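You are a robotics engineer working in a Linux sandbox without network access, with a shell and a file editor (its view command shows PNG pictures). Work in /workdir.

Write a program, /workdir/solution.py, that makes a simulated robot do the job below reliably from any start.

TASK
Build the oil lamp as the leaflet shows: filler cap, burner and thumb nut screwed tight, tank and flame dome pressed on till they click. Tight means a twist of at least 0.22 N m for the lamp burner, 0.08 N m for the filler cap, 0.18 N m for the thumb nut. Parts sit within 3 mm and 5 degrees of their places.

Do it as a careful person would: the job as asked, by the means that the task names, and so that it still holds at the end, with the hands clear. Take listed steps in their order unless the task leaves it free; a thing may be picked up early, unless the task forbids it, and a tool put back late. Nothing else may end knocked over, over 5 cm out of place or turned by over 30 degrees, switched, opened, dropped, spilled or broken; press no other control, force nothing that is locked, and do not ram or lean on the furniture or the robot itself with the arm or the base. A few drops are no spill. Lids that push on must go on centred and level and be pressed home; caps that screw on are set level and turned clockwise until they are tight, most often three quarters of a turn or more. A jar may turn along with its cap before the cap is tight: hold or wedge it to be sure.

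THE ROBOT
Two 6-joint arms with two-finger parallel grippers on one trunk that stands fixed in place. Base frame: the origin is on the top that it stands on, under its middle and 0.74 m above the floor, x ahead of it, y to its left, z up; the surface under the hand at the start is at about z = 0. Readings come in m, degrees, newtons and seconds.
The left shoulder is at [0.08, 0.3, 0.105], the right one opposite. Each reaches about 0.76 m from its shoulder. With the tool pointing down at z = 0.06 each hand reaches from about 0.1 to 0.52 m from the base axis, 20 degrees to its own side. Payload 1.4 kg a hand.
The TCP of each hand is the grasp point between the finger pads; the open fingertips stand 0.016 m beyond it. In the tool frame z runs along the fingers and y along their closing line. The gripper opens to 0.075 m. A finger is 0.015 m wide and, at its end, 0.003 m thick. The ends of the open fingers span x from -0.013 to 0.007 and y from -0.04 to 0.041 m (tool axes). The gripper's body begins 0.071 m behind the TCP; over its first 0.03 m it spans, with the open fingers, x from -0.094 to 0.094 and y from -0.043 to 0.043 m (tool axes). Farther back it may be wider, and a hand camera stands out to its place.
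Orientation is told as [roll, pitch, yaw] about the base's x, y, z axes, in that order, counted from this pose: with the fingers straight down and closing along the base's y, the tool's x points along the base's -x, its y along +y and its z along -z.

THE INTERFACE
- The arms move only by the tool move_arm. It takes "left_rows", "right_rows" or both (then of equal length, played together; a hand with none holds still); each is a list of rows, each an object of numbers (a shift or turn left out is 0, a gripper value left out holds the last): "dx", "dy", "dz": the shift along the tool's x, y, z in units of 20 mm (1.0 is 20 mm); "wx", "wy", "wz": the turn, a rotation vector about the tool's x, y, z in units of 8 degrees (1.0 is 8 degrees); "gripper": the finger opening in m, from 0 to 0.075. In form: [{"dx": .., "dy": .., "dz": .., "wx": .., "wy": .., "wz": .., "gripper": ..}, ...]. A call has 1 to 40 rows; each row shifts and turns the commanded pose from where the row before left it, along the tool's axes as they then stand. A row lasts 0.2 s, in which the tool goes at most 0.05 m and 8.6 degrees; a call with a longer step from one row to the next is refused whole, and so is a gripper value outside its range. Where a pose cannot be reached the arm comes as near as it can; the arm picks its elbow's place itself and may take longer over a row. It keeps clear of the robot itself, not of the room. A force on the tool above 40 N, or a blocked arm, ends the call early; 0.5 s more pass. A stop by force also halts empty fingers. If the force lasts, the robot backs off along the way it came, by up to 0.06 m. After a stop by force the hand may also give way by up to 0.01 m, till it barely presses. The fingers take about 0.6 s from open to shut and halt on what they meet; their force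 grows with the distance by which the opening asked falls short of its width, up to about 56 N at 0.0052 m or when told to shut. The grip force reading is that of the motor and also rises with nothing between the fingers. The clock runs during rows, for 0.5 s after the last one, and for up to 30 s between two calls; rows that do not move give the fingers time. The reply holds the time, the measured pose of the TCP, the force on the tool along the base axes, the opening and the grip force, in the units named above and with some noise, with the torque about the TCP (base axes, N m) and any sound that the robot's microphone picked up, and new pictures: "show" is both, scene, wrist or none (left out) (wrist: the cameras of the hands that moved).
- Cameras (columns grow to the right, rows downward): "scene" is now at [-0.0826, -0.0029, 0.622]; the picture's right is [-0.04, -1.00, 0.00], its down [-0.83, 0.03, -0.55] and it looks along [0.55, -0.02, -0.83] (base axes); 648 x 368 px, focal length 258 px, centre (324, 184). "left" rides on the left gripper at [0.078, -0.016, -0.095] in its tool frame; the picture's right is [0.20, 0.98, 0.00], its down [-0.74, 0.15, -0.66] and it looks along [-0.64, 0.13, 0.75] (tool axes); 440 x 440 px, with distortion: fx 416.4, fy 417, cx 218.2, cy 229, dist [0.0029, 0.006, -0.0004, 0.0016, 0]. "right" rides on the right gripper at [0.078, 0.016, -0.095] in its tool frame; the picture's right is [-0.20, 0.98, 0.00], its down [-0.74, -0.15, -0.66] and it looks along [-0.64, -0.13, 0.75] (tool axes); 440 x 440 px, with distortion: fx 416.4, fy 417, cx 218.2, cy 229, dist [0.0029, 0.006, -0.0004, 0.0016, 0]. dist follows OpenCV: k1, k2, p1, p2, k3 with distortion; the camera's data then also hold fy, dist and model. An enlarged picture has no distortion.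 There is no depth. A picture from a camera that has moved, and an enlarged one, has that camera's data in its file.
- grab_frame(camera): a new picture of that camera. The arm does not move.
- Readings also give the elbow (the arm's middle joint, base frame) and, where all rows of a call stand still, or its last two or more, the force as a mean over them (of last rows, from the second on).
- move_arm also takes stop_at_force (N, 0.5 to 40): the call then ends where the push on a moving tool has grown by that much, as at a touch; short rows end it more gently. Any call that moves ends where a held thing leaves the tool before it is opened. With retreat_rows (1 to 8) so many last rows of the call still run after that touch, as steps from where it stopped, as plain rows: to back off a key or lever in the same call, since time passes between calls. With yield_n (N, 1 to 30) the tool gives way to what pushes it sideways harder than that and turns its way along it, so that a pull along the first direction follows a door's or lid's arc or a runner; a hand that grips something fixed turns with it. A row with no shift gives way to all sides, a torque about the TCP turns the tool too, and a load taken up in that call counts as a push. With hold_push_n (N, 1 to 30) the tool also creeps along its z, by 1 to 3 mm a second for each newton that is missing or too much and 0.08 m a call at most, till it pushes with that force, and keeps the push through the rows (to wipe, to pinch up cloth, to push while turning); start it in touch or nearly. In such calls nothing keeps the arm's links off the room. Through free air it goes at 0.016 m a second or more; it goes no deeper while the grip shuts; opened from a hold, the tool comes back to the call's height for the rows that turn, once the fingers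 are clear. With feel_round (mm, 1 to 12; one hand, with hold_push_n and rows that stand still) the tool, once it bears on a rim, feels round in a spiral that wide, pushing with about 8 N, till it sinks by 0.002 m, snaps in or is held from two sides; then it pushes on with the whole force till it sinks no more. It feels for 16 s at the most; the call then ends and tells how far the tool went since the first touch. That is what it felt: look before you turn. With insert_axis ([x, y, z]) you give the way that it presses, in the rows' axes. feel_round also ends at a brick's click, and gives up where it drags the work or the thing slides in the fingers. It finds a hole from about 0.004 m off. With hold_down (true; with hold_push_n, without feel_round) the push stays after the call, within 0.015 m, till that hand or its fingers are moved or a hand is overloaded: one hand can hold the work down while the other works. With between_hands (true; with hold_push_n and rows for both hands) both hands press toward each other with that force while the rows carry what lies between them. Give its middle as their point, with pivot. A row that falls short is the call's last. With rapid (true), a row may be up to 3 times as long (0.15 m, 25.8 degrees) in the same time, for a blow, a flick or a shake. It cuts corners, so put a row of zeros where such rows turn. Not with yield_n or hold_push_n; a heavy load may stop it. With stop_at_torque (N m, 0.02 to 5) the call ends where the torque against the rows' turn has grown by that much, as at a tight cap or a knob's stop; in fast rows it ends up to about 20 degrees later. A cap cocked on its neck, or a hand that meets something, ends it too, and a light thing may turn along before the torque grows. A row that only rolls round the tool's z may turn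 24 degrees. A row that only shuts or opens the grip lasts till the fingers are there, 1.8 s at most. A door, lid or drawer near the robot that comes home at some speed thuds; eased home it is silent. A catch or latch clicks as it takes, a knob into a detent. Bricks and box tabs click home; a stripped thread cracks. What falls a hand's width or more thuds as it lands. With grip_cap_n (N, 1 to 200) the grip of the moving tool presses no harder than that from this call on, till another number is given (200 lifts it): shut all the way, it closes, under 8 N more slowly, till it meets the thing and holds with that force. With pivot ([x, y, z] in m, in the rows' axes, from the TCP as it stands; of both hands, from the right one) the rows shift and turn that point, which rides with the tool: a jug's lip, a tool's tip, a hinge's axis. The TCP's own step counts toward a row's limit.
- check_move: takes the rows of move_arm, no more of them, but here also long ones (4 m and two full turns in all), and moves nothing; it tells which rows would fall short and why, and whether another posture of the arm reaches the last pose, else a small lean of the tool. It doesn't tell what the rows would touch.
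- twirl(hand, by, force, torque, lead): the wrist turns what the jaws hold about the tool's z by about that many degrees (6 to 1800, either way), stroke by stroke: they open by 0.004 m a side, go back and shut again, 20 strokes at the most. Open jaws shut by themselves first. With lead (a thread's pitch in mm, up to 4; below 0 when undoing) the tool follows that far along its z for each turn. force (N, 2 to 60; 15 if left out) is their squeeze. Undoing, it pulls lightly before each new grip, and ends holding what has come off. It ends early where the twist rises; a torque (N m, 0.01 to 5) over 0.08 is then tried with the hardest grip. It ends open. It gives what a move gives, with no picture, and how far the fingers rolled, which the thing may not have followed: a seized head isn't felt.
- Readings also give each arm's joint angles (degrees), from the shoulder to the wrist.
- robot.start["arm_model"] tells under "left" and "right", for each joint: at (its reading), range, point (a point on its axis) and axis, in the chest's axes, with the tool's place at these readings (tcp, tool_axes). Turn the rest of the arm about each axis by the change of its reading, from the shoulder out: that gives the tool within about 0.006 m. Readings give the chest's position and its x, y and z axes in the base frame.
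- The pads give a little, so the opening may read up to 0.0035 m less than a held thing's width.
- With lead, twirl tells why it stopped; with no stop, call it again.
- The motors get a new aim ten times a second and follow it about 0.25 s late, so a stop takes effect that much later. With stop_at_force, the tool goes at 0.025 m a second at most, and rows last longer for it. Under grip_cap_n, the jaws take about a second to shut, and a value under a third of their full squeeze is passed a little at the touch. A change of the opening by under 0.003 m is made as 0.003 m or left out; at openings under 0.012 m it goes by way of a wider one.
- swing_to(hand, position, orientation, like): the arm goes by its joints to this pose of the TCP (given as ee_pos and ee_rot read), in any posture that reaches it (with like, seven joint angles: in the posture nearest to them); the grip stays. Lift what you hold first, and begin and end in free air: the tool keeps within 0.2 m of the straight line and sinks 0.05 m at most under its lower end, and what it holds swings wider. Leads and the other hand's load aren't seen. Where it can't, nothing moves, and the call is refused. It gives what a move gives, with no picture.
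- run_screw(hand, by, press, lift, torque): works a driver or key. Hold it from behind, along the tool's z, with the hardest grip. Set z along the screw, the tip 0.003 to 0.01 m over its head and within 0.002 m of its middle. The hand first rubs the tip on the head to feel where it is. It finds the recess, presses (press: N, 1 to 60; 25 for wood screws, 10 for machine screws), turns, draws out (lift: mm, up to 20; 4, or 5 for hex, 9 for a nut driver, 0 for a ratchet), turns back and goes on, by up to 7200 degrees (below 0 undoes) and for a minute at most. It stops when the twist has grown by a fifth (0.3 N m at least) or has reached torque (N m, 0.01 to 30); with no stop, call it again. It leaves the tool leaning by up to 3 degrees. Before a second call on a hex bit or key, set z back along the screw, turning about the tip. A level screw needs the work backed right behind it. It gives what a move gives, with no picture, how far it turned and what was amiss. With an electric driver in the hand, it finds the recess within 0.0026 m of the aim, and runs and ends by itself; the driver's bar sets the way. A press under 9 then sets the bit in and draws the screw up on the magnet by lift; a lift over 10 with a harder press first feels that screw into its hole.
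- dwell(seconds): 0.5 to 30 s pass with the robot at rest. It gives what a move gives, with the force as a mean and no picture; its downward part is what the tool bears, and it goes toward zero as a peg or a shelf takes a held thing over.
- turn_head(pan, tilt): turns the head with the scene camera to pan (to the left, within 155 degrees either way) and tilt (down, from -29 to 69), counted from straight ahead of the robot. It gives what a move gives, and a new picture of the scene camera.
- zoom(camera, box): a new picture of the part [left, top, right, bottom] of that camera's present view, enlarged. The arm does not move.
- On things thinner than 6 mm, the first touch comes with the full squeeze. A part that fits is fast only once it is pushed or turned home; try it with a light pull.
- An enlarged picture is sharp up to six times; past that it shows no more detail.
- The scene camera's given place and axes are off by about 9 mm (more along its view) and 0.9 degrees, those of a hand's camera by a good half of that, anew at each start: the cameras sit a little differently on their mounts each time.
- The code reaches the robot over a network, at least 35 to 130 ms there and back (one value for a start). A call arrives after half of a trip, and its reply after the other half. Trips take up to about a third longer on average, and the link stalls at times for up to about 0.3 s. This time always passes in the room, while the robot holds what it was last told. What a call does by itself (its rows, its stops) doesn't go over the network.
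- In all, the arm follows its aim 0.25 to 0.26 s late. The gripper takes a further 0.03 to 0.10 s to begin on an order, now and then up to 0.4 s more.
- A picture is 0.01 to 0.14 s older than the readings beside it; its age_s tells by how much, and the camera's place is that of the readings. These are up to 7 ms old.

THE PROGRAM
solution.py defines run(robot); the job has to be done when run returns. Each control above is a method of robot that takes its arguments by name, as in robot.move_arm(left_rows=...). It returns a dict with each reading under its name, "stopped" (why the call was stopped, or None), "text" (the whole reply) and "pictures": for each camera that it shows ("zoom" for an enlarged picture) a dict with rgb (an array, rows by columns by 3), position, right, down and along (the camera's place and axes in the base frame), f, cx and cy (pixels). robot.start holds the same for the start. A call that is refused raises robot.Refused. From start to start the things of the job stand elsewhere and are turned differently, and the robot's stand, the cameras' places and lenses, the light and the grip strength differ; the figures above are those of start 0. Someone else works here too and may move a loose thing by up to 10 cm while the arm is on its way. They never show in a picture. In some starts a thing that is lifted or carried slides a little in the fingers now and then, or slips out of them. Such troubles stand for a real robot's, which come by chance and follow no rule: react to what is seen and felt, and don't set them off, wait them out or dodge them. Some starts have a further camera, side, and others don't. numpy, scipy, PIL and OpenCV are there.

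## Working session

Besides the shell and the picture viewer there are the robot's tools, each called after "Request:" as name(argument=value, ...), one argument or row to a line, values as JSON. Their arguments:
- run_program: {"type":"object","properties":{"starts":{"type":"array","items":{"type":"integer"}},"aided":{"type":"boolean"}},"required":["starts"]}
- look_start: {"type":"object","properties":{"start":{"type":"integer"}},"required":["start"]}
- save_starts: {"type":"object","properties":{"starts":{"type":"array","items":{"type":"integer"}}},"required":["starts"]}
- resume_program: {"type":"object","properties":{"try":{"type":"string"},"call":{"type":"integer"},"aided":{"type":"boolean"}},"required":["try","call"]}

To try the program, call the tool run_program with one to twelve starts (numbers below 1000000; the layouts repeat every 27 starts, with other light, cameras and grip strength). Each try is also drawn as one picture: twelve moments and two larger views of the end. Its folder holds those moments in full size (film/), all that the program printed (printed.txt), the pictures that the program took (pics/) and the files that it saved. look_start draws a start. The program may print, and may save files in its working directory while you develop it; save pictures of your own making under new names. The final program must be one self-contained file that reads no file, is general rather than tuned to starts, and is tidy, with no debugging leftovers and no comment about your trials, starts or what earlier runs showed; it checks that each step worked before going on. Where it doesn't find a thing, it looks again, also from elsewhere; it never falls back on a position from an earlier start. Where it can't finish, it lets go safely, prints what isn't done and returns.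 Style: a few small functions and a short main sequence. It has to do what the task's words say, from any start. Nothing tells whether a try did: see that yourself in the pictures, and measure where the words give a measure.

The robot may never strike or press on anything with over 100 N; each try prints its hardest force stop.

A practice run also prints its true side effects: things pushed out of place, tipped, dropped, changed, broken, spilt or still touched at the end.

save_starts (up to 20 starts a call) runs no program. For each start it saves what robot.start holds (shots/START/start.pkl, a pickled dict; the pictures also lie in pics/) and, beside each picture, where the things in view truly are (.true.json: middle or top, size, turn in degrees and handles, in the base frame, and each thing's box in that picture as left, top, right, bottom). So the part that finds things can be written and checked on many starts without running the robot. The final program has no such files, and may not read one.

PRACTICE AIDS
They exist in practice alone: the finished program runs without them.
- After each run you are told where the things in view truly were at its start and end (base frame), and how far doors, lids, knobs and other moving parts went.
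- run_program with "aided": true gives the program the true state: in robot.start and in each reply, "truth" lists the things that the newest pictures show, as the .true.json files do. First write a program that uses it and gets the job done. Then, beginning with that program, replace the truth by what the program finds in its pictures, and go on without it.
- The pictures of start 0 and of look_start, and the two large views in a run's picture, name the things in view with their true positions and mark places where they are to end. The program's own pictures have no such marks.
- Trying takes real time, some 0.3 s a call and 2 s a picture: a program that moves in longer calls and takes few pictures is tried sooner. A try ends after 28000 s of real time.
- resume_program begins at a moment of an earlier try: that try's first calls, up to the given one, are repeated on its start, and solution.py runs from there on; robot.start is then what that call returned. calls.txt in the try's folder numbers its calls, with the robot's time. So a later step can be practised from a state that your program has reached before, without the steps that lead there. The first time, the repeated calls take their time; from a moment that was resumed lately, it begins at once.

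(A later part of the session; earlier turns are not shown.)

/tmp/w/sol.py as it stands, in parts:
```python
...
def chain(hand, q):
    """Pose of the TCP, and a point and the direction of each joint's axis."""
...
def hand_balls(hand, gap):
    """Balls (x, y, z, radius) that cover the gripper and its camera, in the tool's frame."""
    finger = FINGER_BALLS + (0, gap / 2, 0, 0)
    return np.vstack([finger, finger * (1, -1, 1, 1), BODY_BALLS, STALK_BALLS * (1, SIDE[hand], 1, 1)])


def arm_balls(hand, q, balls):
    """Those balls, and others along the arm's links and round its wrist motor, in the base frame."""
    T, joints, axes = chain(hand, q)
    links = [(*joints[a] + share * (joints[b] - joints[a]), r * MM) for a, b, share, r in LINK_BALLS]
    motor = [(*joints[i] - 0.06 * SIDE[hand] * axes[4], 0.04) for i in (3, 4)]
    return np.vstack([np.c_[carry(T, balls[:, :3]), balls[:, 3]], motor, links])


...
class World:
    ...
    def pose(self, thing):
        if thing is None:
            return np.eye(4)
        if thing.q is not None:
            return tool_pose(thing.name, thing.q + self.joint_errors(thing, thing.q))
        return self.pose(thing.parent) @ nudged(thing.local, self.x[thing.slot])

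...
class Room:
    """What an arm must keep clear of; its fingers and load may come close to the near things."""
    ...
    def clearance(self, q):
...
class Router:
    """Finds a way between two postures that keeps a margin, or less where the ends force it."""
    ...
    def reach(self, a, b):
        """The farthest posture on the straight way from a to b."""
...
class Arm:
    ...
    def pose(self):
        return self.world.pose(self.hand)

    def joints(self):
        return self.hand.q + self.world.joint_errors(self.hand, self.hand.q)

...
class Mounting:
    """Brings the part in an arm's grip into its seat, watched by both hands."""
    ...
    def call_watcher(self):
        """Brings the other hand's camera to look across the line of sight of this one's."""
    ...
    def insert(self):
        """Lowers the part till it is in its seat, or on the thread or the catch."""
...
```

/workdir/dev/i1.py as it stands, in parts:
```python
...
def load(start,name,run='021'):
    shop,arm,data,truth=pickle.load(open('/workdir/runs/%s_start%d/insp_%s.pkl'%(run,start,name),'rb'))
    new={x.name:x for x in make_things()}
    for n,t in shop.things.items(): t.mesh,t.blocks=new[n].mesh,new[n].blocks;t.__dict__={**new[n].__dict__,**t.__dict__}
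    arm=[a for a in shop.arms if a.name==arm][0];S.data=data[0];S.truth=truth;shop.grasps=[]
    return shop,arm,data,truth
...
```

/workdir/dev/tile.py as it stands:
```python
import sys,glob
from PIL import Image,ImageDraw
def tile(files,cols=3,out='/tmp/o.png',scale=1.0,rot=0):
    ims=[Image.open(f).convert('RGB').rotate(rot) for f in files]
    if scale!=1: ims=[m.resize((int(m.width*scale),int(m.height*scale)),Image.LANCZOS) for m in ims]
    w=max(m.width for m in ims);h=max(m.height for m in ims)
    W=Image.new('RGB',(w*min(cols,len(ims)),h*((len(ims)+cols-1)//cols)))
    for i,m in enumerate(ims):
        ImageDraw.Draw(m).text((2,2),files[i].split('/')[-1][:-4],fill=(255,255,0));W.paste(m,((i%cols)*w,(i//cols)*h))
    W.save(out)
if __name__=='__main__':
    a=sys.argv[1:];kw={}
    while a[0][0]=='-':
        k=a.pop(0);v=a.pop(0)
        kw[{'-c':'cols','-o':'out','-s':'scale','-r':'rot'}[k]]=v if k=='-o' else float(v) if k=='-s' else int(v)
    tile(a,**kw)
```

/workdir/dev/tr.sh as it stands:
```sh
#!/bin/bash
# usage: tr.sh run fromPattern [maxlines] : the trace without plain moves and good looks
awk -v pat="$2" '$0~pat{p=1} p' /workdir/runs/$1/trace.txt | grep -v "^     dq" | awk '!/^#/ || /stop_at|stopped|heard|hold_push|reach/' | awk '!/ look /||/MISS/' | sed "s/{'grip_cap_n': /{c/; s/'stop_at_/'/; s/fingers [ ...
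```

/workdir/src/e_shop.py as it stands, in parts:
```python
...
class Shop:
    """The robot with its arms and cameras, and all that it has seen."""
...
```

```bash
cd /workdir; sed -n 200,280p src/a_geometry.py; cat src/b_things.py
```

```text
    return skin(np.array([first, *rings, last]).swapaxes(0, 1))


def hull(points):
    points = np.array(points, float)
    solid = ConvexHull(points)
    a, b, c = points[solid.simplices.T]
    outward = np.sum(np.cross(b - a, c - a) * solid.equations[:, :3], axis=1) > 0
    return points, np.where(outward[:, None], solid.simplices, solid.simplices[:, ::-1])


def corners(xs, ys, zs):
    return np.array(list(itertools.product(xs, ys, zs)), float)


def box(xs, ys, zs, rounding=0.0):
    if not rounding:
        return hull(corners(xs, ys, zs))
    octant = unit(np.array([v for v in itertools.product(range(4), repeat=3) if sum(v) == 3], float))
    signs = corners((-1, 1), (-1, 1), (-1, 1))
    return hull((corners(xs, ys, zs)[:, None] + rounding * signs[:, None] * (octant - 1)).reshape(-1, 3))


def placed(T, solid):
    return carry(T, solid[0]), solid[1]


class Mesh:
    """Triangles of several solids (given in mm), with the two faces that meet at each edge."""

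    def __init__(self, *solids):
        starts = np.cumsum([0] + [len(points) for points, _ in solids])
        self.points = np.vstack([points for points, _ in solids]) * MM
        self.faces = np.vstack([faces + start for (_, faces), start in zip(solids, starts)])
        a, b, c = self.points[self.faces.T]
        normals = np.cross(b - a, c - a)
        self.normals, self.areas, self.middles = unit(normals), length(normals) / 2, (a + b + c) / 3
        ends = np.sort(np.stack([self.faces, np.roll(self.faces, -1, 1)], axis=-1).reshape(-1, 2))
        order = np.lexsort(ends.T)
        self.edges, self.sides = ends[order[::2]], order.reshape(-1, 2) // 3
        self.sharp = np.sum(np.prod(self.normals[self.sides], axis=1), axis=1) < np.cos(np.radians(40))
        self.real = length(self.points[self.edges, :2]).max(1) > 0.05 * MM
        self.centre = (self.points.min(0) + self.points.max(0)) / 2
        self.radius = length(self.points - self.centre).max()

    def facing(self, eye):
        return np.sum(self.normals * (eye - self.middles), axis=1) > 0

    def outline(self, eye, count):
        """Points spread over the edges that may show from eye: edge numbers and fractions."""
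        front = self.facing(eye)[self.sides]
        chosen = np.flatnonzero(self.real & ((front[:, 0] != front[:, 1]) | (self.sharp & front.any(1))))
        a, b = self.points[self.edges[chosen].T]
        seen = length(unit(a - eye) - unit(b - eye))
        ends = np.cumsum(seen)
        along = (np.arange(count) + 0.5) * ends[-1] / count
        i = np.searchsorted(ends, along)
        return chosen[i], 1 - (ends[i] - along) / seen[i]

    def samples(self, count, eye=None):
        """Points spread over the faces, or over those that are turned to eye."""
        slant = 1 if eye is None else np.maximum(np.sum(self.normals * unit(eye - self.middles), axis=1), 0)
        seen = np.cumsum(self.areas * slant)
        faces = self.faces[np.searchsorted(seen, (np.arange(count) + 0.5) * seen[-1] / count)]
        shares = np.random.default_rng(0).dirichlet((1.5, 1.5, 1.5), count)
        return np.sum(self.points[faces] * shares[..., None], axis=1)

    def hides(self, T, points):
        """Which points lie behind the mesh, with T and the points in a camera's frame."""
        centre = carry(T, self.centre)
        beside = length(np.cross(unit(points), centre)) > self.radius
        hidden = np.zeros(len(points), bool)
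        if beside.all():
            return hidden
        a, b, c = carry(T, self.points)[self.faces[self.facing(inverse(T)[:3, 3])].T]
        planes = [np.cross(b, a), np.cross(c, b), np.cross(a, c)]
        rays = points[~beside]
        ray, face = np.nonzero((rays @ planes[0].T >= 0) & (rays @ planes[1].T >= 0) & (rays @ planes[2].T >= 0))
        share = np.sum(a * planes[1], axis=1)[face] / np.sum(rays[ray] * sum(planes)[face], axis=1)
        hidden[np.flatnonzero(~beside)[ray[(1 - share) * length(rays[ray]) > 0.3 * MM]]] = True
        return hidden
from a_geometry import *


# ---------------------------------------------------------------- the things

TABLE_TINT = np.array([0.12, -0.13, 4.95])
COLOURS = {  # ranges of log red/green, log green/blue and log brightness, relative to the table's
    "black": ((-0.15, -0.06), (0.1, 0.22), (-1.5, -0.55)),
    "green": ((-1.0, -0.5), (0.25, 0.6), (-1.0, 0.0)),
    "red": ((0.6, 1.3), (0.05, 0.32), (-1.0, -0.1)),
    "brass": ((0.08, 0.35), (0.7, 1.7), (-1.3, 0.1)),
    "copper": ((0.33, 0.65), (0.28, 0.65), (-1.2, -0.1)),
    "cork": ((0.09, 0.18), (0.45, 0.6), (-0.6, 0.1)),
    "wood": ((-0.04, 0.04), (0.34, 0.46), (-0.6, 0.15)),
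    "white": ((-0.12, -0.04), (0.16, 0.28), (-0.1, 0.6)),
    "glass": ((-0.13, -0.055), (0.025, 0.1), (-0.45, -0.05)),
    "table": ((-0.02, 0.02), (-0.03, 0.04), (-0.7, 0.3)),
}


class Thing:
    """A part, a fixture, a hand or a camera, posed in its parent's frame."""

    def __init__(self, name, mesh=None, colour=None, blocks=()):
        self.name, self.mesh, self.colour, self.blocks = name, mesh, colour, list(blocks)
        self.parent = self.local = self.slot = self.q = self.table = self.lens = None
        self.mounted = False

    def known(self):
        return self.q is not None or (self.local is not None and (self.parent is None or self.parent.known()))


def block(xs, ys, zs, T=np.eye(4), rounded=False):
    """A box (mm) that the arms keep clear of."""
    low, high = np.array([xs, ys, zs], float).T * MM
    return T @ shift(*(low + high) / 2), (high - low) / 2, rounded


def drum(radius, zs, x=0, y=0, T=np.eye(4)):
    """An upright cylinder (mm) that the arms keep clear of."""
    return block((x - radius, x + radius), (y - radius, y + radius), zs, T, True)


def make_stand():
    def clip(T, half, out):
        return placed(T, loft([(z, -half, half, out + lead, out + 3) for z, lead in ((5, 0), (18, 0), (23.5, 2.9))]))

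    bay = shift(0, -32)
    clips = [clip(bay @ turn(2, a) @ shift(x), 12, 29.8) for a in (0, 180) for x in (-42, 42)]
    clips += [clip(bay @ turn(2, a), 16.8, 66.1) for a in (90, 270)]
    post = lathe([(0, 5), (7, 5), (7, 151), (4, 151), (4, 197.4), (2.9, 199.2), (0, 199.2)], (-16, 61, 0), 4)
    stud = lathe([(0, 190), (2.95, 190), (2.95, 210), (2, 211), (0, 211)], (-16, 61, 0), 16)
    return Thing("stand", Mesh(box((-81, 81), (-79, 79), (0, 10), 1.5), post, stud, *clips), "black",
                 [block((-81, 81), (-79, 79), (0, 10)), block((-69, 69), (-62, -2), (10, 23.5)),
                  block((-23, -9), (54, 68), (10, 151)), block((-20, -12), (57, 65), (151, 211))])


def make_tank():
    neck = lathe([(7.7, 40), (16.9, 40), (16.9, 64.2), (15.1, 66), (7.7, 66)], (-16, 0, 0))
    filler = lathe([(5.4, 40), (7.7, 40), (7.7, 59), (6.6, 60), (5.4, 60)], (46, 0, 0), 24)
    return Thing("tank", Mesh(box((-65, 65), (-29, 29), (0, 49.9), 3.5), neck, filler), "green",
                 [block((-65, 65), (-29, 29), (0, 50)), drum(17, (50, 66), -16), drum(8, (50, 60), 46)])


DISH = turn(0, 90) @ shift(0, -0.0069)
SLEEVE = [lathe([(4.25, 0), (7.75, 0), (7.75, 48.1), (4.25, 48.1)], sides=4), box((-6, 6), (-29.6, -7), (0.1, 3.4))]


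def make_reflector():
    facing = turn(0, 90)
    dish = lathe([(0, 29.3), (25, 31.1), (50, 36.5), (50, 37.6), (25, 32.2), (0, 30.4)], (0, -6.9, 0), 24)
    return Thing("reflector", Mesh(*SLEEVE, placed(facing, dish)), "mirror",
                 [block((-8, 8), (-8, 8), (0, 48)), drum(50, (35, 38), T=DISH), drum(35, (29, 35), T=DISH)])


def make_rack():
    socket = lathe([(5.5, 5), (13, 5), (13, 38.5), (5.5, 38.5)], sides=20)
    peg = lathe([(0, 5), (7, 5), (7, 69), (3.9, 69), (3.9, 98), (0, 98)], (-80, 25, 0), 4)
    rails = [((x - 2, x + 2), (-17, 17), (5, 18)) for x in (50, 90)]
    board = ((-124, 114), (-43, 43), (0, 8))
    return Thing("rack", Mesh(box(*board, 1.5), socket, peg, *(box(*rail) for rail in rails)), "wood",
                 [block(*board), drum(13, (8, 38.5)), block((-87, -73), (18, 32), (8, 98)), *(block(*r) for r in rails)])


def make_leaflet():
    sheet = hull([(x, y + dy, z) for x in (-210, 210) for y, z in ((-95, 1.5), (55.5, 262)) for dy in (0, 1)])
    leaning = shift(0, -0.096) @ turn(0, -30)
    return Thing("leaflet", Mesh(sheet), "white",
                 [block((-210, 210), (0, 80), (0, 305), leaning), block((-210, 210), (-10, 100), (0, 150))])


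def make_trunk():
    drums = [(55, (0, 15), 0, 0), (42, (0, 700), -12, 0), (60, (0, 150), 60, 300), (60, (0, 150), 60, -300)]
    plates = [((22, 98), (y - 100, y + 100), (0, 6)) for y in (-300, 300)]
    solids = [lathe([(0, 0), (r, 0), (r, min(top, 300)), (0, min(top, 300))], (x, y, 0), 12) for r, (_, top), x, y in drums]
    return Thing("trunk", Mesh(*solids, *(box(*plate) for plate in plates)), "black",
                 [drum(r + 5, *rest) for r, *rest in drums]
                 + [block((14, 106), (y - 108, y + 108), (0, 18)) for y in (-300, 300)])


def make_round(name, colour, profile, *drums, sides=36):
    return Thing(name, Mesh(lathe(profile, sides=sides)), colour, [drum(r, (z0, z1)) for r, z0, z1 in drums])


def make_things():
    return [
        make_leaflet(), make_stand(), make_tank(), make_rack(),
        make_round("cap", "red", [(0, 0), (12.4, 0), (12.4, 10.9), (12.2, 10.9), (12.2, 13.1), (12, 13.8),
                                  (11.5, 14.3), (10.8, 14.5), (0, 14.5)], (12.5, 0, 15)),
        make_round("washer", "cork", [(17.75, 0), (25, 0), (25, 3.5), (17.75, 3.5)], (25, 0, 3.5)),
        make_round("burner", "brass", [(0, 0), (22, 0), (22, 18), (16, 18), (16, 24), (13, 24), (13, 33), (12, 34),
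                                       (8, 34), (8, 44), (6.75, 44), (5.5, 38), (5.5, 20), (0, 20)],
                   (22, 0, 18), (16, 18, 24), (13, 24, 34), (8, 34, 44)),
        make_round("wick", "white", [(0, 0), (3, 0), (4.55, 3), (4.55, 101), (3, 104), (0, 104)], (4.5, 0, 104), sides=16),
        make_round("collar", "brass", [(16.6, 0), (29, 0), (29, 19.1), (28.1, 19.6), (26.2, 16), (26.2, 4), (16.6, 4)],
                   (29, 0, 20)),
        make_round("dome", "copper", [(7, 0), (18, 0), (18, 25), (15.2, 34), (9.05, 39.2), (7, 38.15)], (18, 0, 39)),
        make_round("nut", "brass", [(3.3, 0), (7.5, 0), (7.5, 4.2), (12.8, 4.2), (12.8, 14), (3.3, 14)], (13, 0, 14)),
        make_round("chimney", "glass", [(0, 0), (25.4, 0), (25.4, 25.5), (33.2, 43.5), (36, 60.5), (32.6, 78.3),
                                        (22.5, 104.8), (19.9, 119.5), (19.9, 160), (0, 160)],
                   (26, 0, 28), (36, 28, 85), (30, 85, 100), (23, 100, 115), (20, 115, 160)),
        make_reflector(),
    ]


FINGER = [(-62, -70, 5.9, 1.8, 24.9), (-54.3, -66.6, 6.4, 3.3, 24.9), (-42, -55.7, 6.4, 2.55, 19.8),
          (-12.2, -29.2, 6.4, 0.75, 7.4), (6.1, -13.1, 6.2, 0, 4.2), (16, -4.9, 5.5, 0.2, 2.9)]


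def finger_mesh(gap):
    """Both fingers; only their outer part has edges true enough to be fitted."""
    half = gap / MM / 2
    mesh = Mesh(loft([(z, x0, x1, half + y0, half + y1) for z, x0, x1, y0, y1 in FINGER]),
                loft([(z, x0, x1, -half - y1, -half - y0) for z, x0, x1, y0, y1 in FINGER]))
    mesh.real = mesh.points[mesh.edges, 2].min(1) > -0.045
    return mesh


FINGER_BALLS = np.array([(x, y, z, r) for z, y, r, xs in (
    (13, 1.5, 3, (3, -3)), (5, 2, 3.5, (3, -4, -10)), (-3, 2.5, 4, (2, -8, -17)), (-12, 4, 5, (1, -11, -24)),
    (-25, 7, 8, (-1, -17, -33)), (-41, 11, 10, (-4, -25, -46)), (-59, 14, 12, (-6, -32, -58, -84))) for x in xs]) * MM
BODY_BALLS = np.array([(x, y, -92, 23) for x in (-72, -44, -16) for y in (-24, 24)]
                      + [(-44, 0, z, 38) for z in (-125, -160)]) * MM
STALK_BALLS = np.array([(82, 16, -102, 23), (55, 11, -112, 12), (30, 7, -120, 12), (5, 3, -128, 12)]) * MM
LINK_BALLS = [(1, 2, 0.5, 45), (1, 2, 0.75, 45), (2, 3, 0, 60), (2, 3, 0.25, 55), (2, 3, 0.5, 50), (2, 3, 0.75, 50),
              (3, 4, 0, 55), (3, 4, 1, 45)]


def hand_balls(hand, gap):
    """Balls (x, y, z, radius) that cover the gripper and its camera, in the tool's frame."""
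    finger = FINGER_BALLS + (0, gap / 2, 0, 0)
    return np.vstack([finger, finger * (1, -1, 1, 1), BODY_BALLS, STALK_BALLS * (1, SIDE[hand], 1, 1)])


def arm_balls(hand, q, balls):
    """Those balls, and others along the arm's links and round its wrist motor, in the base frame."""
    T, joints, axes = chain(hand, q)
    links = [(*joints[a] + share * (joints[b] - joints[a]), r * MM) for a, b, share, r in LINK_BALLS]
    motor = [(*joints[i] - 0.06 * SIDE[hand] * axes[4], 0.04) for i in (3, 4)]
    return np.vstack([np.c_[carry(T, balls[:, :3]), balls[:, 3]], motor, links])
```

```bash
cd /workdir; dev/tr.sh 023_start4 "^#692" 24 260; cd runs/023_start4; ls v64* v65* v66* v67* v68* v69* v70* v71*; python3 ../../dev/tile.py -c 4 -s 0.6 -o /tmp/w/t.jpg v654*.jpg v664.jpg v665.jpg v667.jpg v668.jpg v680.jpg v681.jpg v686.jpg 2>&1 | tail -1
```

```text
#692 t1221 L n19 {'force': 8} F [-1.9 1.5 -1.7] M [-0.03, -0.05, 0.03] g15.0/60 stopped in row 6: 
 < push 64.9 8 rel [ 0.5 2. 58.8] lean 1.8 yaw -0.5
#693 t1229 L n2 {'hold_push_n': 10, 'feel_round': 3, 'insert_axis': [0.72, 0.566, 0.401]} F [-1.9 3.9 7.2] M [0.16, 0.04, -0.16] g15.0/60 the left tool went since the first touch: [-0.0019, -0.0029, -0.0054] | stopped in row 2: it sank and bears again, or is h
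#695 t1231 L n4 {'force': 12} F [-0.8 1.1 -1.9] M [-0.02, -0.07, -0.03] g15.0/60 
 #696 look L: reflector 0.54/0.1 MISS stand
 #697 look R: stand 0.52/0.2, rack 0.48/0.1, collar 0.83/0.0, dome 0.76/0.1 MISS reflector
 < watch rel [-0.6 -2.4 60.4] lean 0.9 yaw -0.4
 #703 look L: reflector 0.54/0.1 MISS stand
 #704 look R: stand 0.54/0.1, rack 0.48/0.1, collar 0.78/0.2, dome 0.75/0.1 MISS reflector
 < watch rel [-0.5 0.9 62.7] lean 0.6 yaw 0.2
 #706 look L: reflector 0.54/0.0 MISS stand
 #707 look R: stand 0.54/0.2, rack 0.47/0.5, collar 0.83/0.1, dome 0.76/0.1 MISS reflector
 < watch rel [-0.1 0.2 63.8] lean 0.1 yaw 0.3
#708 t1243 L n19 {'force': 8} F [-2.1 1.7 -1.7] M [-0.02, 0.0, -0.03] g15.0/60 stopped in row 6: 
 < push 65.8 8 rel [ 1.9 2.2 59. ] lean 1.8 yaw 0.1
#709 t1260 L n2 {'hold_push_n': 10, 'feel_round': 3, 'insert_axis': [0.704, 0.596, 0.387]} F [-2.5 4.8 8. ] M [-0.11, 0.06, -0.09] g15.0/61 the left tool went since the first touch: [-0.0021, -0.0007, -0.0055]
#711 t1262 L n4 {'force': 12} F [-0.8 -2.6 0.6] M [-0.21, -0.06, 0.04] g15.0/60 
 #712 look L: reflector 0.53/0.2 MISS stand
 #713 look R: stand 0.55/0.1, rack 0.48/0.1, collar 0.80/0.1, dome 0.75/0.1 MISS reflector
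 < watch rel [ 2.3 -0.9 54.2] lean 2.1 yaw -0.1
 #719 look L: reflector 0.54/0.5 MISS stand
 #720 look R: stand 0.58/0.2, rack 0.49/0.1, collar 0.81/0.1, dome 0.76/0.1 MISS reflector
 < watch rel [ 1.2 -4.2 59.2] lean 12.5 yaw 0.0
 #725 look L: reflector 0.55/0.3 MISS stand
v643.jpg
v643_review.jpg
v647.jpg
v649.jpg
v659.jpg
v662.jpg
v664.jpg
v665.jpg
v667.jpg
v668.jpg
v670.jpg
v671.jpg
v673.jpg
v674.jpg
v680.jpg
v681.jpg
v686.jpg
v687.jpg
v690.jpg
v691.jpg
v696.jpg
v697.jpg
v703.jpg
v704.jpg
v706.jpg
v707.jpg
v712.jpg
v713.jpg
v719.jpg
FileNotFoundError: [Errno 2] No such file or directory: 'v654*.jpg'
```

```bash
cd /workdir/runs/023_start4; python3 ../../dev/tile.py -c 4 -s 0.6 -o /tmp/w/t.jpg v649.jpg v659.jpg v662.jpg v665.jpg v667.jpg v668.jpg v680.jpg v681.jpg 2>&1 | tail -1; python3 -c "
from PIL import Image; print(Image.open('/tmp/w/t.jpg').size)"
```

```text
(1056, 528)
```

View /tmp/w/t.jpg

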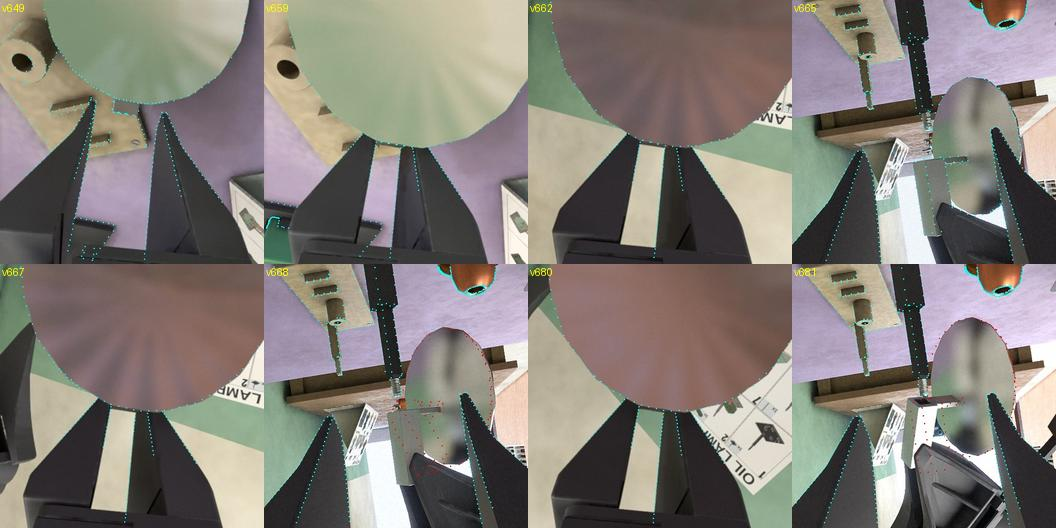

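```bash
cd /workdir; dev/tr.sh 023_start4 "^  #725" 16 300; cat dev/fake.py; cat dev/f3.py
```

```text
 #725 look L: reflector 0.55/0.3 MISS stand
 #726 look R: stand 0.55/0.2, rack 0.47/0.5, collar 0.82/0.0, dome 0.76/0.0 MISS reflector
 < watch rel [-0.4 0.2 63. ] lean 2.9 yaw 0.0
#730 t1284 L n19 {'force': 8} F [-0.8 4.1 3.4] M [0.07, 0.09, -0.1] g15.0/60 
 < push 66.2 8 rel [-3.8 1.9 -1.9] lean 0.9 yaw 1.2
> let_go left stand (real 1303s)
 #734 look L: stand 0.46/2.0 MISS reflector
 #735 look R: stand 0.55/0.2, rack 0.44/0.3, collar 0.91/0.1, dome 0.80/0.1 MISS reflector
!! reflector: the reflector is not in its place
> recover (real 1307s)
#738 t1292 L n6 {'force': 15} F [ 0.7 -0.9 0.1] M [-0.01, -0.02, 0.03] g42.2/0 
#741 t1295 R n3 {'force': 15} F [-1.9 0.8 -1.4] M [0.0, -0.03, -0.02] g63.2/0 
 #754 bearings scene True stand 0.57/0.1, tank 0.80/0.2, rack 0.66/0.2, cap 0.74/0.1, washer 0.64/0.1, wick 0.59/0.0, collar 0.49/0.0, dome 0.58/0.0, nut 0.60/0.0, chimney 0.60/0.1
 find reflector True 46.2s
 survey leaflet [604,-115,137]; stand [5,-7,-1]; rack [419,288,49]; nut [0,-5,0]; chimney [-7,-11,1]; reflector [-11,-13,-3] L89
 #757 bearings right camera True stand 0.54/0.0, tank 0.55/0.1, rack 0.49/0.0, cap 0.66/0.1, washer 0.56/0.0, collar 0.42/0.1
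"""kinematic stand-in robot with the true world given: checks the planning code only"""
from har import *
def make(start):
    import json
    p=pickle.load(open('/workdir/shots/%d/start.pkl'%start,'rb'))
    L=pickle.load(open('/workdir/runs/013_start%d/log.pkl'%start,'rb'));tr={t['name']:t for e in L[:2] for t in e['truth']}
    class R: start=p
    shop=Shop(R);w=shop.world
    for n,th in shop.things.items():
        t=tr[TN[n]]
        X=shift(*t['centre'])@turn(2,t['yaw'])@turn(0,-t['tilt'])@turn(2,-46.6*(t['tilt']==90))@shift(*-th.mesh.centre) if n=='reflector' else shift(*t['centre'][:2],0 if n=='rack' else t['centre'][2]-t['size'][2]/2)@turn(2,t['yaw'])
        if n=='washer' and t['tilt']>5: X=shift(*t['centre'][:2],.018)
        w.put(th,X,doubt())
    for a in shop.arms: a.hand.q=PARKED.copy()
    shop.top.edges=np.array([(-.4,-.5),(1,.3)]);w.put(shop.top,np.eye(4),doubt(),shop.things['rack'])
    return shop
STARTS=(0,1,2,3,4,6,7,8,9,10,11,12)
def place(shop,spot=(.25,0,0)):
    w=shop.world;spot=np.array(spot);st=shop.things['stand'];w.put(st,shift(*spot)@turn(2,heading(spot-base_of('left'))-62),doubt())
def seat(shop,names):
    for n in names:
        t=shop.things[n];shop.world.put(t,shift(*np.multiply(STEPS[n].seat,MM)),doubt(),host_of(shop,t));t.mounted=True
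if __name__=='__main__':
  for s in STARTS:
    shop=make(s);place(shop);seat(shop,list(STEPS)[:7]);th=shop.things['reflector'];t=time.time();W=takings(shop,th);t1=time.time()-t
    o=[s,'roll %.0f'%np.degrees(np.arcsin(shop.world.pose(th)[2,0])),'sleeve',sum(w[2].grip.width>5 for w in W),'rim',sum(w[2].grip.width<5 for w in W),W and '%.1f %s %s'%(W[0][0],W[0][1].name,ch(W[0][2])),'%.1fs'%t1]
    t=time.time();a,c=plan_mount(shop,th);o+=['| direct',a and a.name+' '+ch(c),'%.1fs'%(time.time()-t)]
    t=time.time()
    try: X,a,c=find_laying(shop,th,W[:40]);o+=['| lay',X[:2,3]*1e3,a.name,ch(c)]
    except Trouble as e: o+=[e]
    print(*o,'%.1fs'%(time.time()-t))
from fake import *
def settled(th,X):
    if th.name in ANGULAR: return X
    r=min(RESTS[th.name],key=lambda r:abs(r[0]-lean(X)));return shift(*X[:2,3])@resting(th,r,heading(X[:,2])-90)@turn(2,37)
def chainplan(shop,th,n=4):
    o=[]
    for k in range(n):
        t=time.time();a,c=plan_mount(shop,th)
        if a: return o+['MOUNT '+a.name[0]+' '+ch(c)]
        W=takings(shop,th)
        if not W: return o+['NO TAKING']
        try: X,a,c=find_laying(shop,th,W)
        except Trouble as e: return o+[str(e).upper()]
        o+=['lay %s L%.0f r%.0f %s %s (%.0fs)'%((X[:2,3]*1e3).round(),lean(X),np.degrees(np.arcsin(X[2,0])),a.name[0],ch(c),time.time()-t)];shop.world.put(th,settled(th,X),doubt())
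    return o+['LOOP']
if __name__=='__main__':
    for s in ():
        shop=make(s);place(shop);seat(shop,list(STEPS)[:7]);print(s,*chainplan(shop,shop.things['reflector']))
    rng=np.random.default_rng(0)
    for n in sys.argv[1:]:
      for rest in RESTS[n][n!='wick':]:
        for k in range(2):
            shop=make(1);place(shop);seat(shop,list(STEPS)[:list(STEPS).index(n)]);th=shop.things[n]
            sp,room=free_spots(shop,th,NOWHERE);sp=sp[length(sp-(.25,0,0))<.33];p=sp[rng.integers(len(sp))]
            shop.world.put(th,shift(*p)@resting(th,rest,rng.uniform(0,360)),doubt());print(n,rest,(p[:2]*1e3).round(),*chainplan(shop,th))
```

```bash
cd /workdir; for s in 0 1 2 4; do grep -h "MISS" runs/023_start$s/trace.txt | sed 's/.*look \(.\).*MISS/\1/' | sort | uniq -c | tr '\n' ';' | tr -s ' '; echo; done; dev/tr.sh 023_start1 "built dome" 90 190 | grep -v "bearings\|look"
```

```text
 5 L burner; 2 R burner;
 5 L burner; 6 L stand; 2 R burner; 6 R collar; 21 R stand;

 4 L burner; 1 L reflector; 13 L stand; 1 R burner; 13 R reflector;
== built dome True t1077 real 1111 cpu 130
 find reflector True 13.3s
 #558 review gone [] reflector [3,0,1] L52
> mount reflector (real 1136s)
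> take reflector left w16 f0 t65 a0 (real 1136s)
#567 t1124 L n4 {'force': 15} F [-1.4 -1.3 -0. ] M [0.01, 0.04, -0.05] g37.4/0 
 < watch rel [-1.9 2. 80.5] lean 1.8 yaw 0.6
#579 t1152 L n3 {'force': 12} F [ 0.6 -0.7 0.5] M [0.03, 0.05, 0.03] g15.1/54 
 < watch rel [ 0.3 -0.2 71. ] lean 0.2 yaw 0.0
#582 t1155 L n3 {'force': 12} F [ 0.4 -1.1 1. ] M [0.01, 0.05, -0.01] g15.1/54 
 < watch rel [-0.4 -0.3 63.4] lean 0.6 yaw -0.2
#585 t1160 L n19 {'force': 8} F [-0.6 0.6 -3.5] M [-0.12, -0.02, 0.02] g15.1/54 stopped in row 16: 
 < push 65.4 8 rel [-2.1 -0.4 13. ] lean 0.8 yaw 0.2
#586 t1174 L n2 {'hold_push_n': 10, 'feel_round': 3, 'insert_axis': [0.911, -0.018, 0.411]} F [-0.8 0.5 7. ] M [0.28, 0.37, -0.09] g15.1/54 the left tool went since the first touch: [-0.0029
#588 t1178 L n9 {'force': 12} F [-0.4 1. -1.9] M [-0.02, -0.04, 0.04] g15.1/54 
 < watch rel [ 0.8 -2.7 56.5] lean 5.1 yaw -1.0
 < watch rel [-0.2 0.3 63.1] lean 0.4 yaw 0.6
#598 t1189 L n19 {'force': 8} F [-5.4 4. 1.8] M [0.06, 0.17, 0.0] g15.1/54 stopped in row 7: 
 < push 65.1 8 rel [-1.3 0.4 46.7] lean 0.5 yaw 0.7
#599 t1207 L n2 {'hold_push_n': 10, 'feel_round': 3, 'insert_axis': [0.94, 0.019, 0.34]} F [ 0. -0.3 6.3] M [0.29, 0.32, 0.01] g15.1/54 the left tool went since the first touch: [0.0012, -0.
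> let_go left stand (real 1278s)
 < finish rel [0.9 0.2 0.6] lean 1.5 yaw 0.5
== built reflector True t1211 real 1282 cpu 153
> mount nut (real 1291s)
> take nut right w26 f5 t35 a0 (real 1293s)
#618 t1242 R n4 {'force': 15} F [-0. -0.5 0.7] M [-0.03, 0.04, 0.06] g47.5/0 
 < watch rel [ 1.2 -2.2 35.7] lean 0.8 yaw 95.0
#631 t1266 R n3 {'force': 12} F [-0.7 -0.9 -0.4] M [-0.04, 0.04, 0.0] g24.5/32 
 < watch rel [ 1. 0. 26.8] lean 0.4 yaw 95.2
#634 t1269 R n4 {'force': 12} F [1.3 1.7 1. ] M [-0.01, 0.0, 0.01] g24.5/32 
 < watch rel [-0.9 -0.4 14. ] lean 0.2 yaw 95.3
 < watch rel [-0.1 -0.3 14.7] lean 0.4 yaw 95.5
#641 t1276 R n7 {'force': 8} F [-1. -2.1 -2.6] M [0.19, -0.03, 0.04] g24.5/31 stopped in row 6: 
 < push 16.7 8 rel [-0.6 0.1 6.8] lean 1.8 yaw 95.2
#643 t1283 R n10 {'torque': 0.29} F [-0.8 -2.3 3.4] M [-0.11, 0.07, 0.05] g24.5/32 
 < stroke (6.0, 0.29) (False, 48) level 6.55 off 0.0 6.8 0.0 true z 213.0 yaw -38
 < regrip () None level 6.68 off 0.1 6.7 0.9 true z 213.0 yaw -38
#651 t1298 R n20 {'torque': 0.29} F [-0.3 -2.5 0. ] M [-0.11, 0.03, 0.09] g24.8/27 
 < stroke (6.0, 0.29) (False, 107) level 6.08 off 0.1 6.7 0.9 true z 213.0 yaw -145
 < regrip () None level 6.70 off 0.3 6.7 0.7 true z 213.0 yaw -145
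#659 t1314 R n20 {'torque': 0.29} F [-0.8 -2.3 0.7] M [-0.2, 0.06, 0.06] g24.5/26 
 < stroke (6.0, 0.29) (False, 107) level 6.11 off 0.3 6.7 0.7 true z 212.0 yaw 108
 < regrip () None level 6.21 off 0.2 6.2 0.7 true z 212.0 yaw 108
#666 t1328 R n20 {'torque': 0.29} F [-1. -2.2 0.9] M [-0.16, 0.04, 0.01] g24.8/32 
 < stroke (6.0, 0.29) (False, 108) level 5.61 off 0.2 6.2 0.7 true z 212.0 yaw 0
 < regrip () None level 5.96 off 0.1 6.0 0.7 true z 212.0 yaw 0
#675 t1345 R n20 {'torque': 0.29} F [-1.3 -2.6 2.8] M [-0.07, 0.02, 0.02] g24.5/26 
 < stroke (6.0, 0.29) (False, 108) level 5.36 off 0.1 6.0 0.7 true z 212.0 yaw -105
 < regrip () None level 5.66 off 0.2 5.7 0.8 true z 212.0 yaw -105
#682 t1359 R n20 {'torque': 0.29} F [-0.5 -2.1 0.1] M [-0.11, 0.06, 0.04] g24.8/26 
 < stroke (6.0, 0.29) (False, 107) level 5.06 off 0.2 5.7 0.8 true z 211.0 yaw 147
 < regrip () None level 5.47 off 0.1 5.5 0.7 true z 211.0 yaw 147
#688 t1372 R n20 {'torque': 0.29} F [-1.2 -2.7 2.1] M [-0.06, 0.06, 0.03] g24.8/27 
 < stroke (6.0, 0.29) (False, 107) level 4.87 off 0.1 5.5 0.7 true z 211.0 yaw 41
 < regrip () None level 5.15 off 0.1 5.2 0.5 true z 211.0 yaw 41
#695 t1386 R n20 {'torque': 0.29} F [-1.1 -3.1 1.5] M [-0.07, 0.08, 0.05] g24.5/26 
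 < stroke (6.0, 0.29) (False, 108) level 4.56 off 0.1 5.2 0.5 true z 211.0 yaw -69
 < regrip () None level 4.74 off 0.1 4.7 0.7 true z 211.0 yaw -69
#702 t1400 R n20 {'torque': 0.29} F [-0.2 -1.9 -2.2] M [-0.21, 0.03, 0.08] g24.8/27 
 < stroke (6.0, 0.29) (False, 107) level 4.14 off 0.1 4.7 0.7 true z 210.0 yaw -175
 < regrip () None level 4.57 off 0.1 4.6 0.7 true z 210.0 yaw -175
#708 t1414 R n21 {'torque': 0.29} F [-0.3 -1.4 -0.1] M [-0.06, 0.11, 0.05] g24.5/32 
 < stroke (6.0, 0.29) (False, 113) level 3.94 off 0.1 4.6 0.7 true z 210.0 yaw 72
 < regrip () None level 4.05 off 0.1 4.1 0.7 true z 210.0 yaw 72
#714 t1428 R n20 {'torque': 0.29} F [-1.1 -1.8 0.1] M [-0.08, 0.09, 0.07] g24.5/26 
 < stroke (6.0, 0.29) (False, 108) level 3.45 off 0.1 4.1 0.7 true z 210.0 yaw -37
 < regrip () None level 3.88 off 0.2 3.9 0.6 true z 210.0 yaw -37
#720 t1441 R n21 {'torque': 0.29} F [-1.2 -0.3 5.5] M [-0.03, 0.06, 0.07] g24.8/27 
 < stroke (6.0, 0.29) (False, 113) level 3.25 off 0.2 3.9 0.6 true z 210.0 yaw -150
 < regrip () None level 3.61 off 0.1 3.6 0.7 true z 210.0 yaw -150
```

```bash
cd /workdir; dev/tr.sh 023_start1 "^#720" 90 190 | grep -v "bearings\|regrip\|^#.*torque.*[0-9] $" | tail -32; grep -h "^#586\|^#599" runs/023_start1/trace.txt | cut -c150-420; cd runs/023_start1; ls v8*; python3 ../../dev/tile.py -c 4 -s 0.6 -o /tmp/w/t.jpg v583.jpg v584.jpg v635.jpg v636.jpg $(ls v8[23]*.jpg | tail -8)
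```

```text
 < stroke (4.0, 0.29) (True, 79) level 0.77 off 0.4 1.2 0.7 true z 207.0 yaw -10
#783 t1576 R n19 {'torque': 0.29} F [-0.1 -0.4 0.4] M [0.11, 0.08, 0.06] g24.5/32 stopped in row 6: the torque grew by the amount asked
 < stroke (2.0, 0.29) (True, 5) level 0.74 off 0.4 1.2 0.7 true z 207.0 yaw -12
> let_go right stand (real 1700s)
 #788 look R: nut 0.67/1.9, reflector 0.46/2.1 MISS stand
 < finish rel [-0.1 -0.3 0.8] lean 0.5 yaw -0.2
== built nut True t1580 real 1703 cpu 170
> mount chimney (real 1708s)
> take chimney right w40 f0 t40 a0 (real 1709s)
#798 t1598 R n4 {'force': 15} F [-0. 0.1 0.8] M [-0.02, -0.02, -0.01] g61.6/0 
 #812 look R: chimney 0.62/0.6, rack 0.47/0.6, nut 0.77/0.2, reflector 0.46/0.1 MISS collar
 < watch rel [ 2. 2.5 61.5] lean 2.0 yaw 58.3
#814 t1630 R n3 {'force': 12} F [0.1 1.2 0.8] M [-0.04, 0.03, -0.06] g41.8/27 
 #815 look R: chimney 0.45/0.4, rack 0.40/2.6, nut 0.80/0.3, reflector 0.48/0.1 MISS collar
 < watch rel [-2.3 -0.1 50.5] lean 2.7 yaw 62.8
 #820 look R: chimney 0.58/2.6, rack 0.46/1.5, nut 0.72/0.3, reflector 0.49/0.2 MISS collar
 < watch rel [ 0.2 -0.9 52. ] lean 2.2 yaw 63.0
 #823 look R: chimney 0.60/0.3, rack 0.45/1.3, nut 0.75/0.5, reflector 0.50/0.2 MISS collar
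 < watch rel [ 0.3 -0.1 52.6] lean 0.1 yaw 63.6
#825 t1641 R n6 {'force': 12} F [0.8 2.3 0.7] M [-0.04, -0.02, 0.02] g41.8/26 
 #826 look R: chimney 0.59/0.4, rack 0.42/1.1, nut 0.73/1.3, reflector 0.40/0.2 MISS collar
 < watch rel [ 0.2 -0.6 19.3] lean 0.1 yaw 65.4
#828 t1644 R n8 {'force': 8} F [0.3 1.4 2.5] M [-0.14, 0.07, 0.02] g41.8/27 
 < push 21.3 8 rel [0.3 1.9 0. ] lean 0.5 yaw 65.2
> let_go right collar (real 1771s)
 #832 look R: chimney 0.67/0.4, rack 0.50/1.6, nut 0.68/0.5, reflector 0.39/0.3 MISS collar
 < finish rel [-1.1 2. -0.4] lean 0.3 yaw 64.3
== built chimney True t1648 real 1775 cpu 180
#836 t1652 L n3 {'force': 15} F [ 0.8 0.1 -0.7] M [-0.02, 0.07, -0.01] g42.1/0 
#841 t1667 R n6 {'force': 15} F [ 0.4 0.1 -1.1] M [0.05, 0.0, 0.01] g66.6/0 
!! the lamp is built
== final tank 0.7/0.5/0.2 cap 0.1/0.8/0.2 washer 1.3/0.3/0.4 burner 0.3/0.7/0.6 wick 2.5/-0.2/1.2 collar 1.8/0.3/0.3 dome 0.1/-0.1/0.6 reflector 0.9/0.8/1.7 nut 0.1/0.6/0.8 chimney 2.2/-0.4/
-0.09] g15.1/54 the left tool went since the first touch: [-0.0029, 0.0018, -0.0006] | stopped in row 2: it sank and bears again, or is held from two sides
1] g15.1/54 the left tool went since the first touch: [0.0012, -0.0009, -0.0005] | stopped in row 2: it sank and bears again, or is held from two sides
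v806.jpg
v809.jpg
v812.jpg
v813.jpg
v815.jpg
v816.jpg
v820.jpg
v821.jpg
v823.jpg
v824.jpg
v826.jpg
v827.jpg
v832.jpg
v833.jpg
```

View /tmp/w/t.jpg

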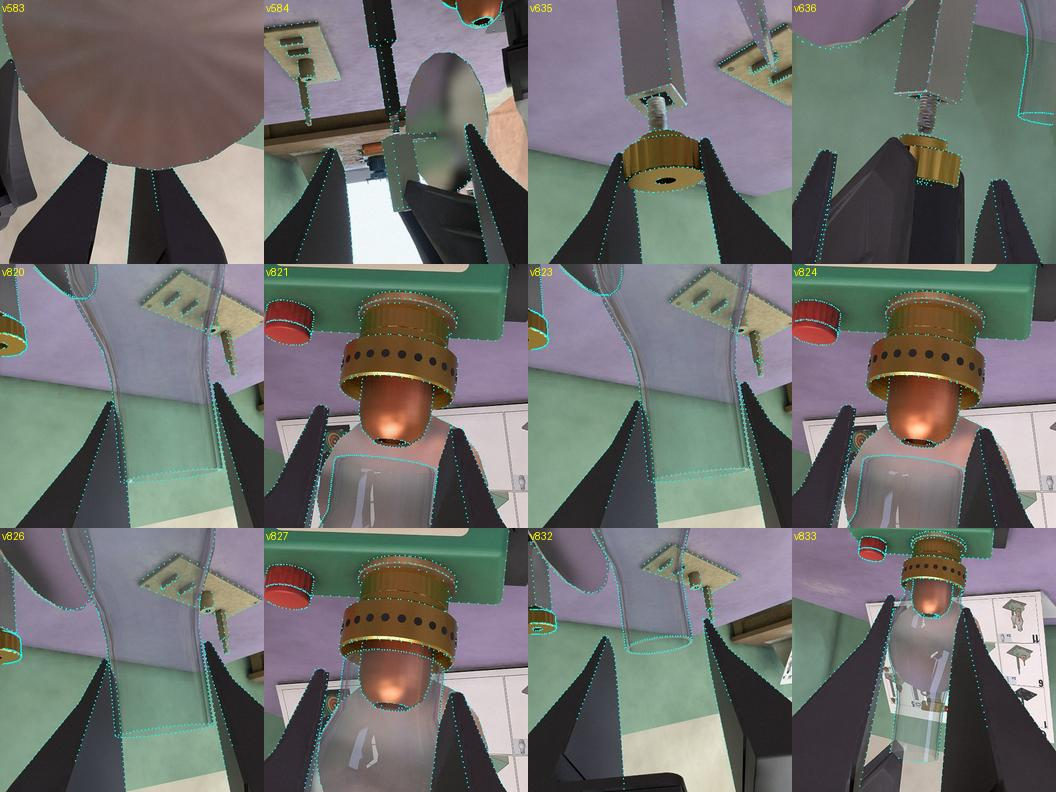

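```bash
mkdir -p /tmp/w; cd /tmp/w; ls /workdir/runs/023_start2/ | grep -v "^v" | head -20 | tr '\n' ' '; cat > t1.py <<'E'
import sys; sys.path.insert(0,'/workdir/dev')
from har import *
shop,tr=pickle.load(open('/workdir/runs/023_start2/trouble257.pkl','rb'))
L,R=shop.arms
print(L.hand.q,R.hand.q)
A=arm_balls('left',L.hand.q,hand_balls('left',L.gap));B=arm_balls('right',R.hand.q,hand_balls('right',R.gap))
D=cdist(A[:,:3],B[:,:3])-A[:,3:]-B[:,3];n=len(A)
for k in np.argsort(D.ravel())[:6]:
    i,j=divmod(k,n);print(i-n,j-n,'%.0f'%(D[i,j]*1e3),A[i]*1e3,B[j]*1e3)
print(len(FINGER_BALLS),len(BODY_BALLS))
print(chain('left',L.hand.q)[1]*1e3,L.pose()[:3,:3]);print(chain('right',R.hand.q)[1]*1e3,R.pose()[:3,:3])
E
OMP_NUM_THREADS=1 python3 t1.py; ls /workdir/runs/023_start2/film; grep -h "would meet\|would" /workdir/runs/*/trace.txt | sed 's/.*(row [0-9]*: //; s/; short.*//' | sort | uniq -c
```

```text
calls.txt film film.png pics printed.txt solution.py trace.txt trouble257.pkl trouble259.pkl trouble261.pkl trouble263.pkl trouble265.pkl trouble267.pkl trouble269.pkl trouble271.pkl trouble273.pkl trouble275.pkl trouble277.pkl [ 80.2  13.8  89.9  73.2  90.9 -92.7] [ 86.2 -38.1  88.6  55.9 104.2  53.2]
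-2 -43 -2 [117.2 -30.4 361.6  55. ] [ 94.6 -62.6 401.1   3. ]
-2 -42 -1 [117.2 -30.4 361.6  55. ] [ 99.2 -63.  404.9   3. ]
-2 -41 4 [117.2 -30.4 361.6  55. ] [ 92.4 -70.1 403.    3.5]
-2 -40 5 [117.2 -30.4 361.6  55. ] [ 97.9 -70.6 407.4   3.5]
-2 -39 7 [117.2 -30.4 361.6  55. ] [102.5 -71.  411.2   3.5]
-2 -38 11 [117.2 -30.4 361.6  55. ] [ 91.  -77.7 405.4   4. ]
21 8
[[ 60.  300.  105. ]
 [ 63.4 280.3 105. ]
 [ 74.2 218.2 361.4]
 [117.2 -30.4 361.6]
 [117.9 -34.2 287.7]
 [117.9 -34.2 287.7]] [[ 1.   0.2  0. ]
 [ 0.2 -1.   0. ]
 [ 0.  -0.  -1. ]]
[[  60.  -300.   105. ]
 [  61.3 -280.   105. ]
 [  50.6 -442.7  312.6]
 [  60.5 -292.3  514.9]
 [  65.1 -221.5  494.1]
 [  65.1 -221.5  494.1]] [[-0.8 -0.5  0.3]
 [ 0.1  0.3  0.9]
 [-0.6  0.8 -0.2]]
00_0s.png
01_17s.png
02_67s.png
03_91s.png
04_117s.png
05_146s.png
06_188s.png
07_238s.png
08_297s.png
09_371s.png
10_469s.png
11_563s.png
     13 the arm would meet the other arm
     12 the arm would meet the robot's body
```

```bash
cd /tmp/w; grep -n "^257\|^ *257\|^256\|^ *256" /workdir/runs/023_start2/calls.txt | cut -c1-300; head -c 600 /workdir/runs/023_start2/calls.txt; ls /workdir/runs/023_start2/pics | tail -3
```

```text
256:256 506.6 s zoom
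257:257 514.1 s move_arm
1 1.0 s move_arm
2 1.0 s zoom
3 2.3 s move_arm
4 2.4 s zoom
5 5.0 s move_arm
6 6.2 s move_arm
7 6.2 s zoom
8 7.5 s move_arm
9 7.6 s zoom
10 10.2 s move_arm
11 13.2 s move_arm
12 16.1 s move_arm
13 17.2 s turn_head
14 17.3 s zoom
15 17.4 s zoom
16 17.4 s zoom
17 17.5 s zoom
18 17.6 s zoom
19 17.6 s zoom
20 17.7 s zoom
21 17.7 s zoom
22 17.8 s zoom
23 45.5 s move_arm
24 45.5 s zoom
25 54.5 s move_arm
26 54.6 s zoom
27 58.2 s move_arm
28 60.3 s move_arm
29 60.4 s zoom
30 65.0 s move_arm
31 67.2 s move_arm
32 67.2 s zoom
33 72.8 s move_arm
34 76.4 s move_arm
35 78.8 s move_arm
36 78.8 s zoom
37 84325_zoom.png
333_zoom.json
333_zoom.png
```

```bash
cd /tmp/w; cat > t2.py <<'E'
import sys; sys.path.insert(0,'/workdir/dev')
from har import *
shop,tr=pickle.load(open('/workdir/runs/023_start2/trouble257.pkl','rb'))
L,R=shop.arms
qs=R.hand.q.copy();R.hand.q=PARKED.copy()
job=Mounting(shop,L)
def go_along(s,way):
    room=Room(s);out=[]
    for a,b in zip(way,way[1:]):
        c=[room.clearance(a+(b-a)*t) for t in np.linspace(0,1,60)];out.append('%s c%.0f'%(b.round().astype(int).tolist(),min(c)*1e3))
    print(*out,'end %.0f'%(c[-1]*1e3))
Arm.go_along=go_along
print(qs)
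for k in range(8): t=time.time();job.call_watcher();print('   %.1fs'%(time.time()-t))
E
OMP_NUM_THREADS=1 python3 t2.py
```

```text
[ 86.2 -38.1  88.6  55.9 104.2  53.2]
   1.3s
   1.2s
   1.3s
   1.3s
   1.2s
   1.3s
[94, -34, 81, 52, 108, 45] c22 [120, -45, 113, 78, 117, 98] c8 [129, -44, 139, 70, 138, 70] c30 end 30
   1.2s
   1.3s
```

```bash
cd /tmp/w; cat > t2.py <<'E'
import sys; sys.path.insert(0,'/workdir/dev')
from har import *
shop,tr=pickle.load(open('/workdir/runs/023_start2/trouble257.pkl','rb'))
L,R=shop.arms
qs=R.hand.q.copy();R.hand.q=PARKED.copy()
job=Mounting(shop,L)
def turn_to(s,views,alone=True):
    V=sorted(views,key=lambda v:-v[0]);print(len(V))
    for m,arm,q in V[:60:3]:
        r=Router(Room(arm),arm.joints(),q,.035);t=time.time();d=r.reach(arm.joints(),q) is q;w=r.way()
        print('%.1f'%m,q.round().astype(int).tolist(),d,w and len(w),'%.3f %.1fs'%(r.margin,time.time()-t))
Shop.turn_to=turn_to
job.call_watcher()
E
OMP_NUM_THREADS=1 python3 t2.py
```

```text
4
24.4 [129, -44, 139, 70, 138, 70] False None 0.005 1.2s
15.4 [4, -32, 134, 81, 40, -95] True 2 0.035 0.0s
```

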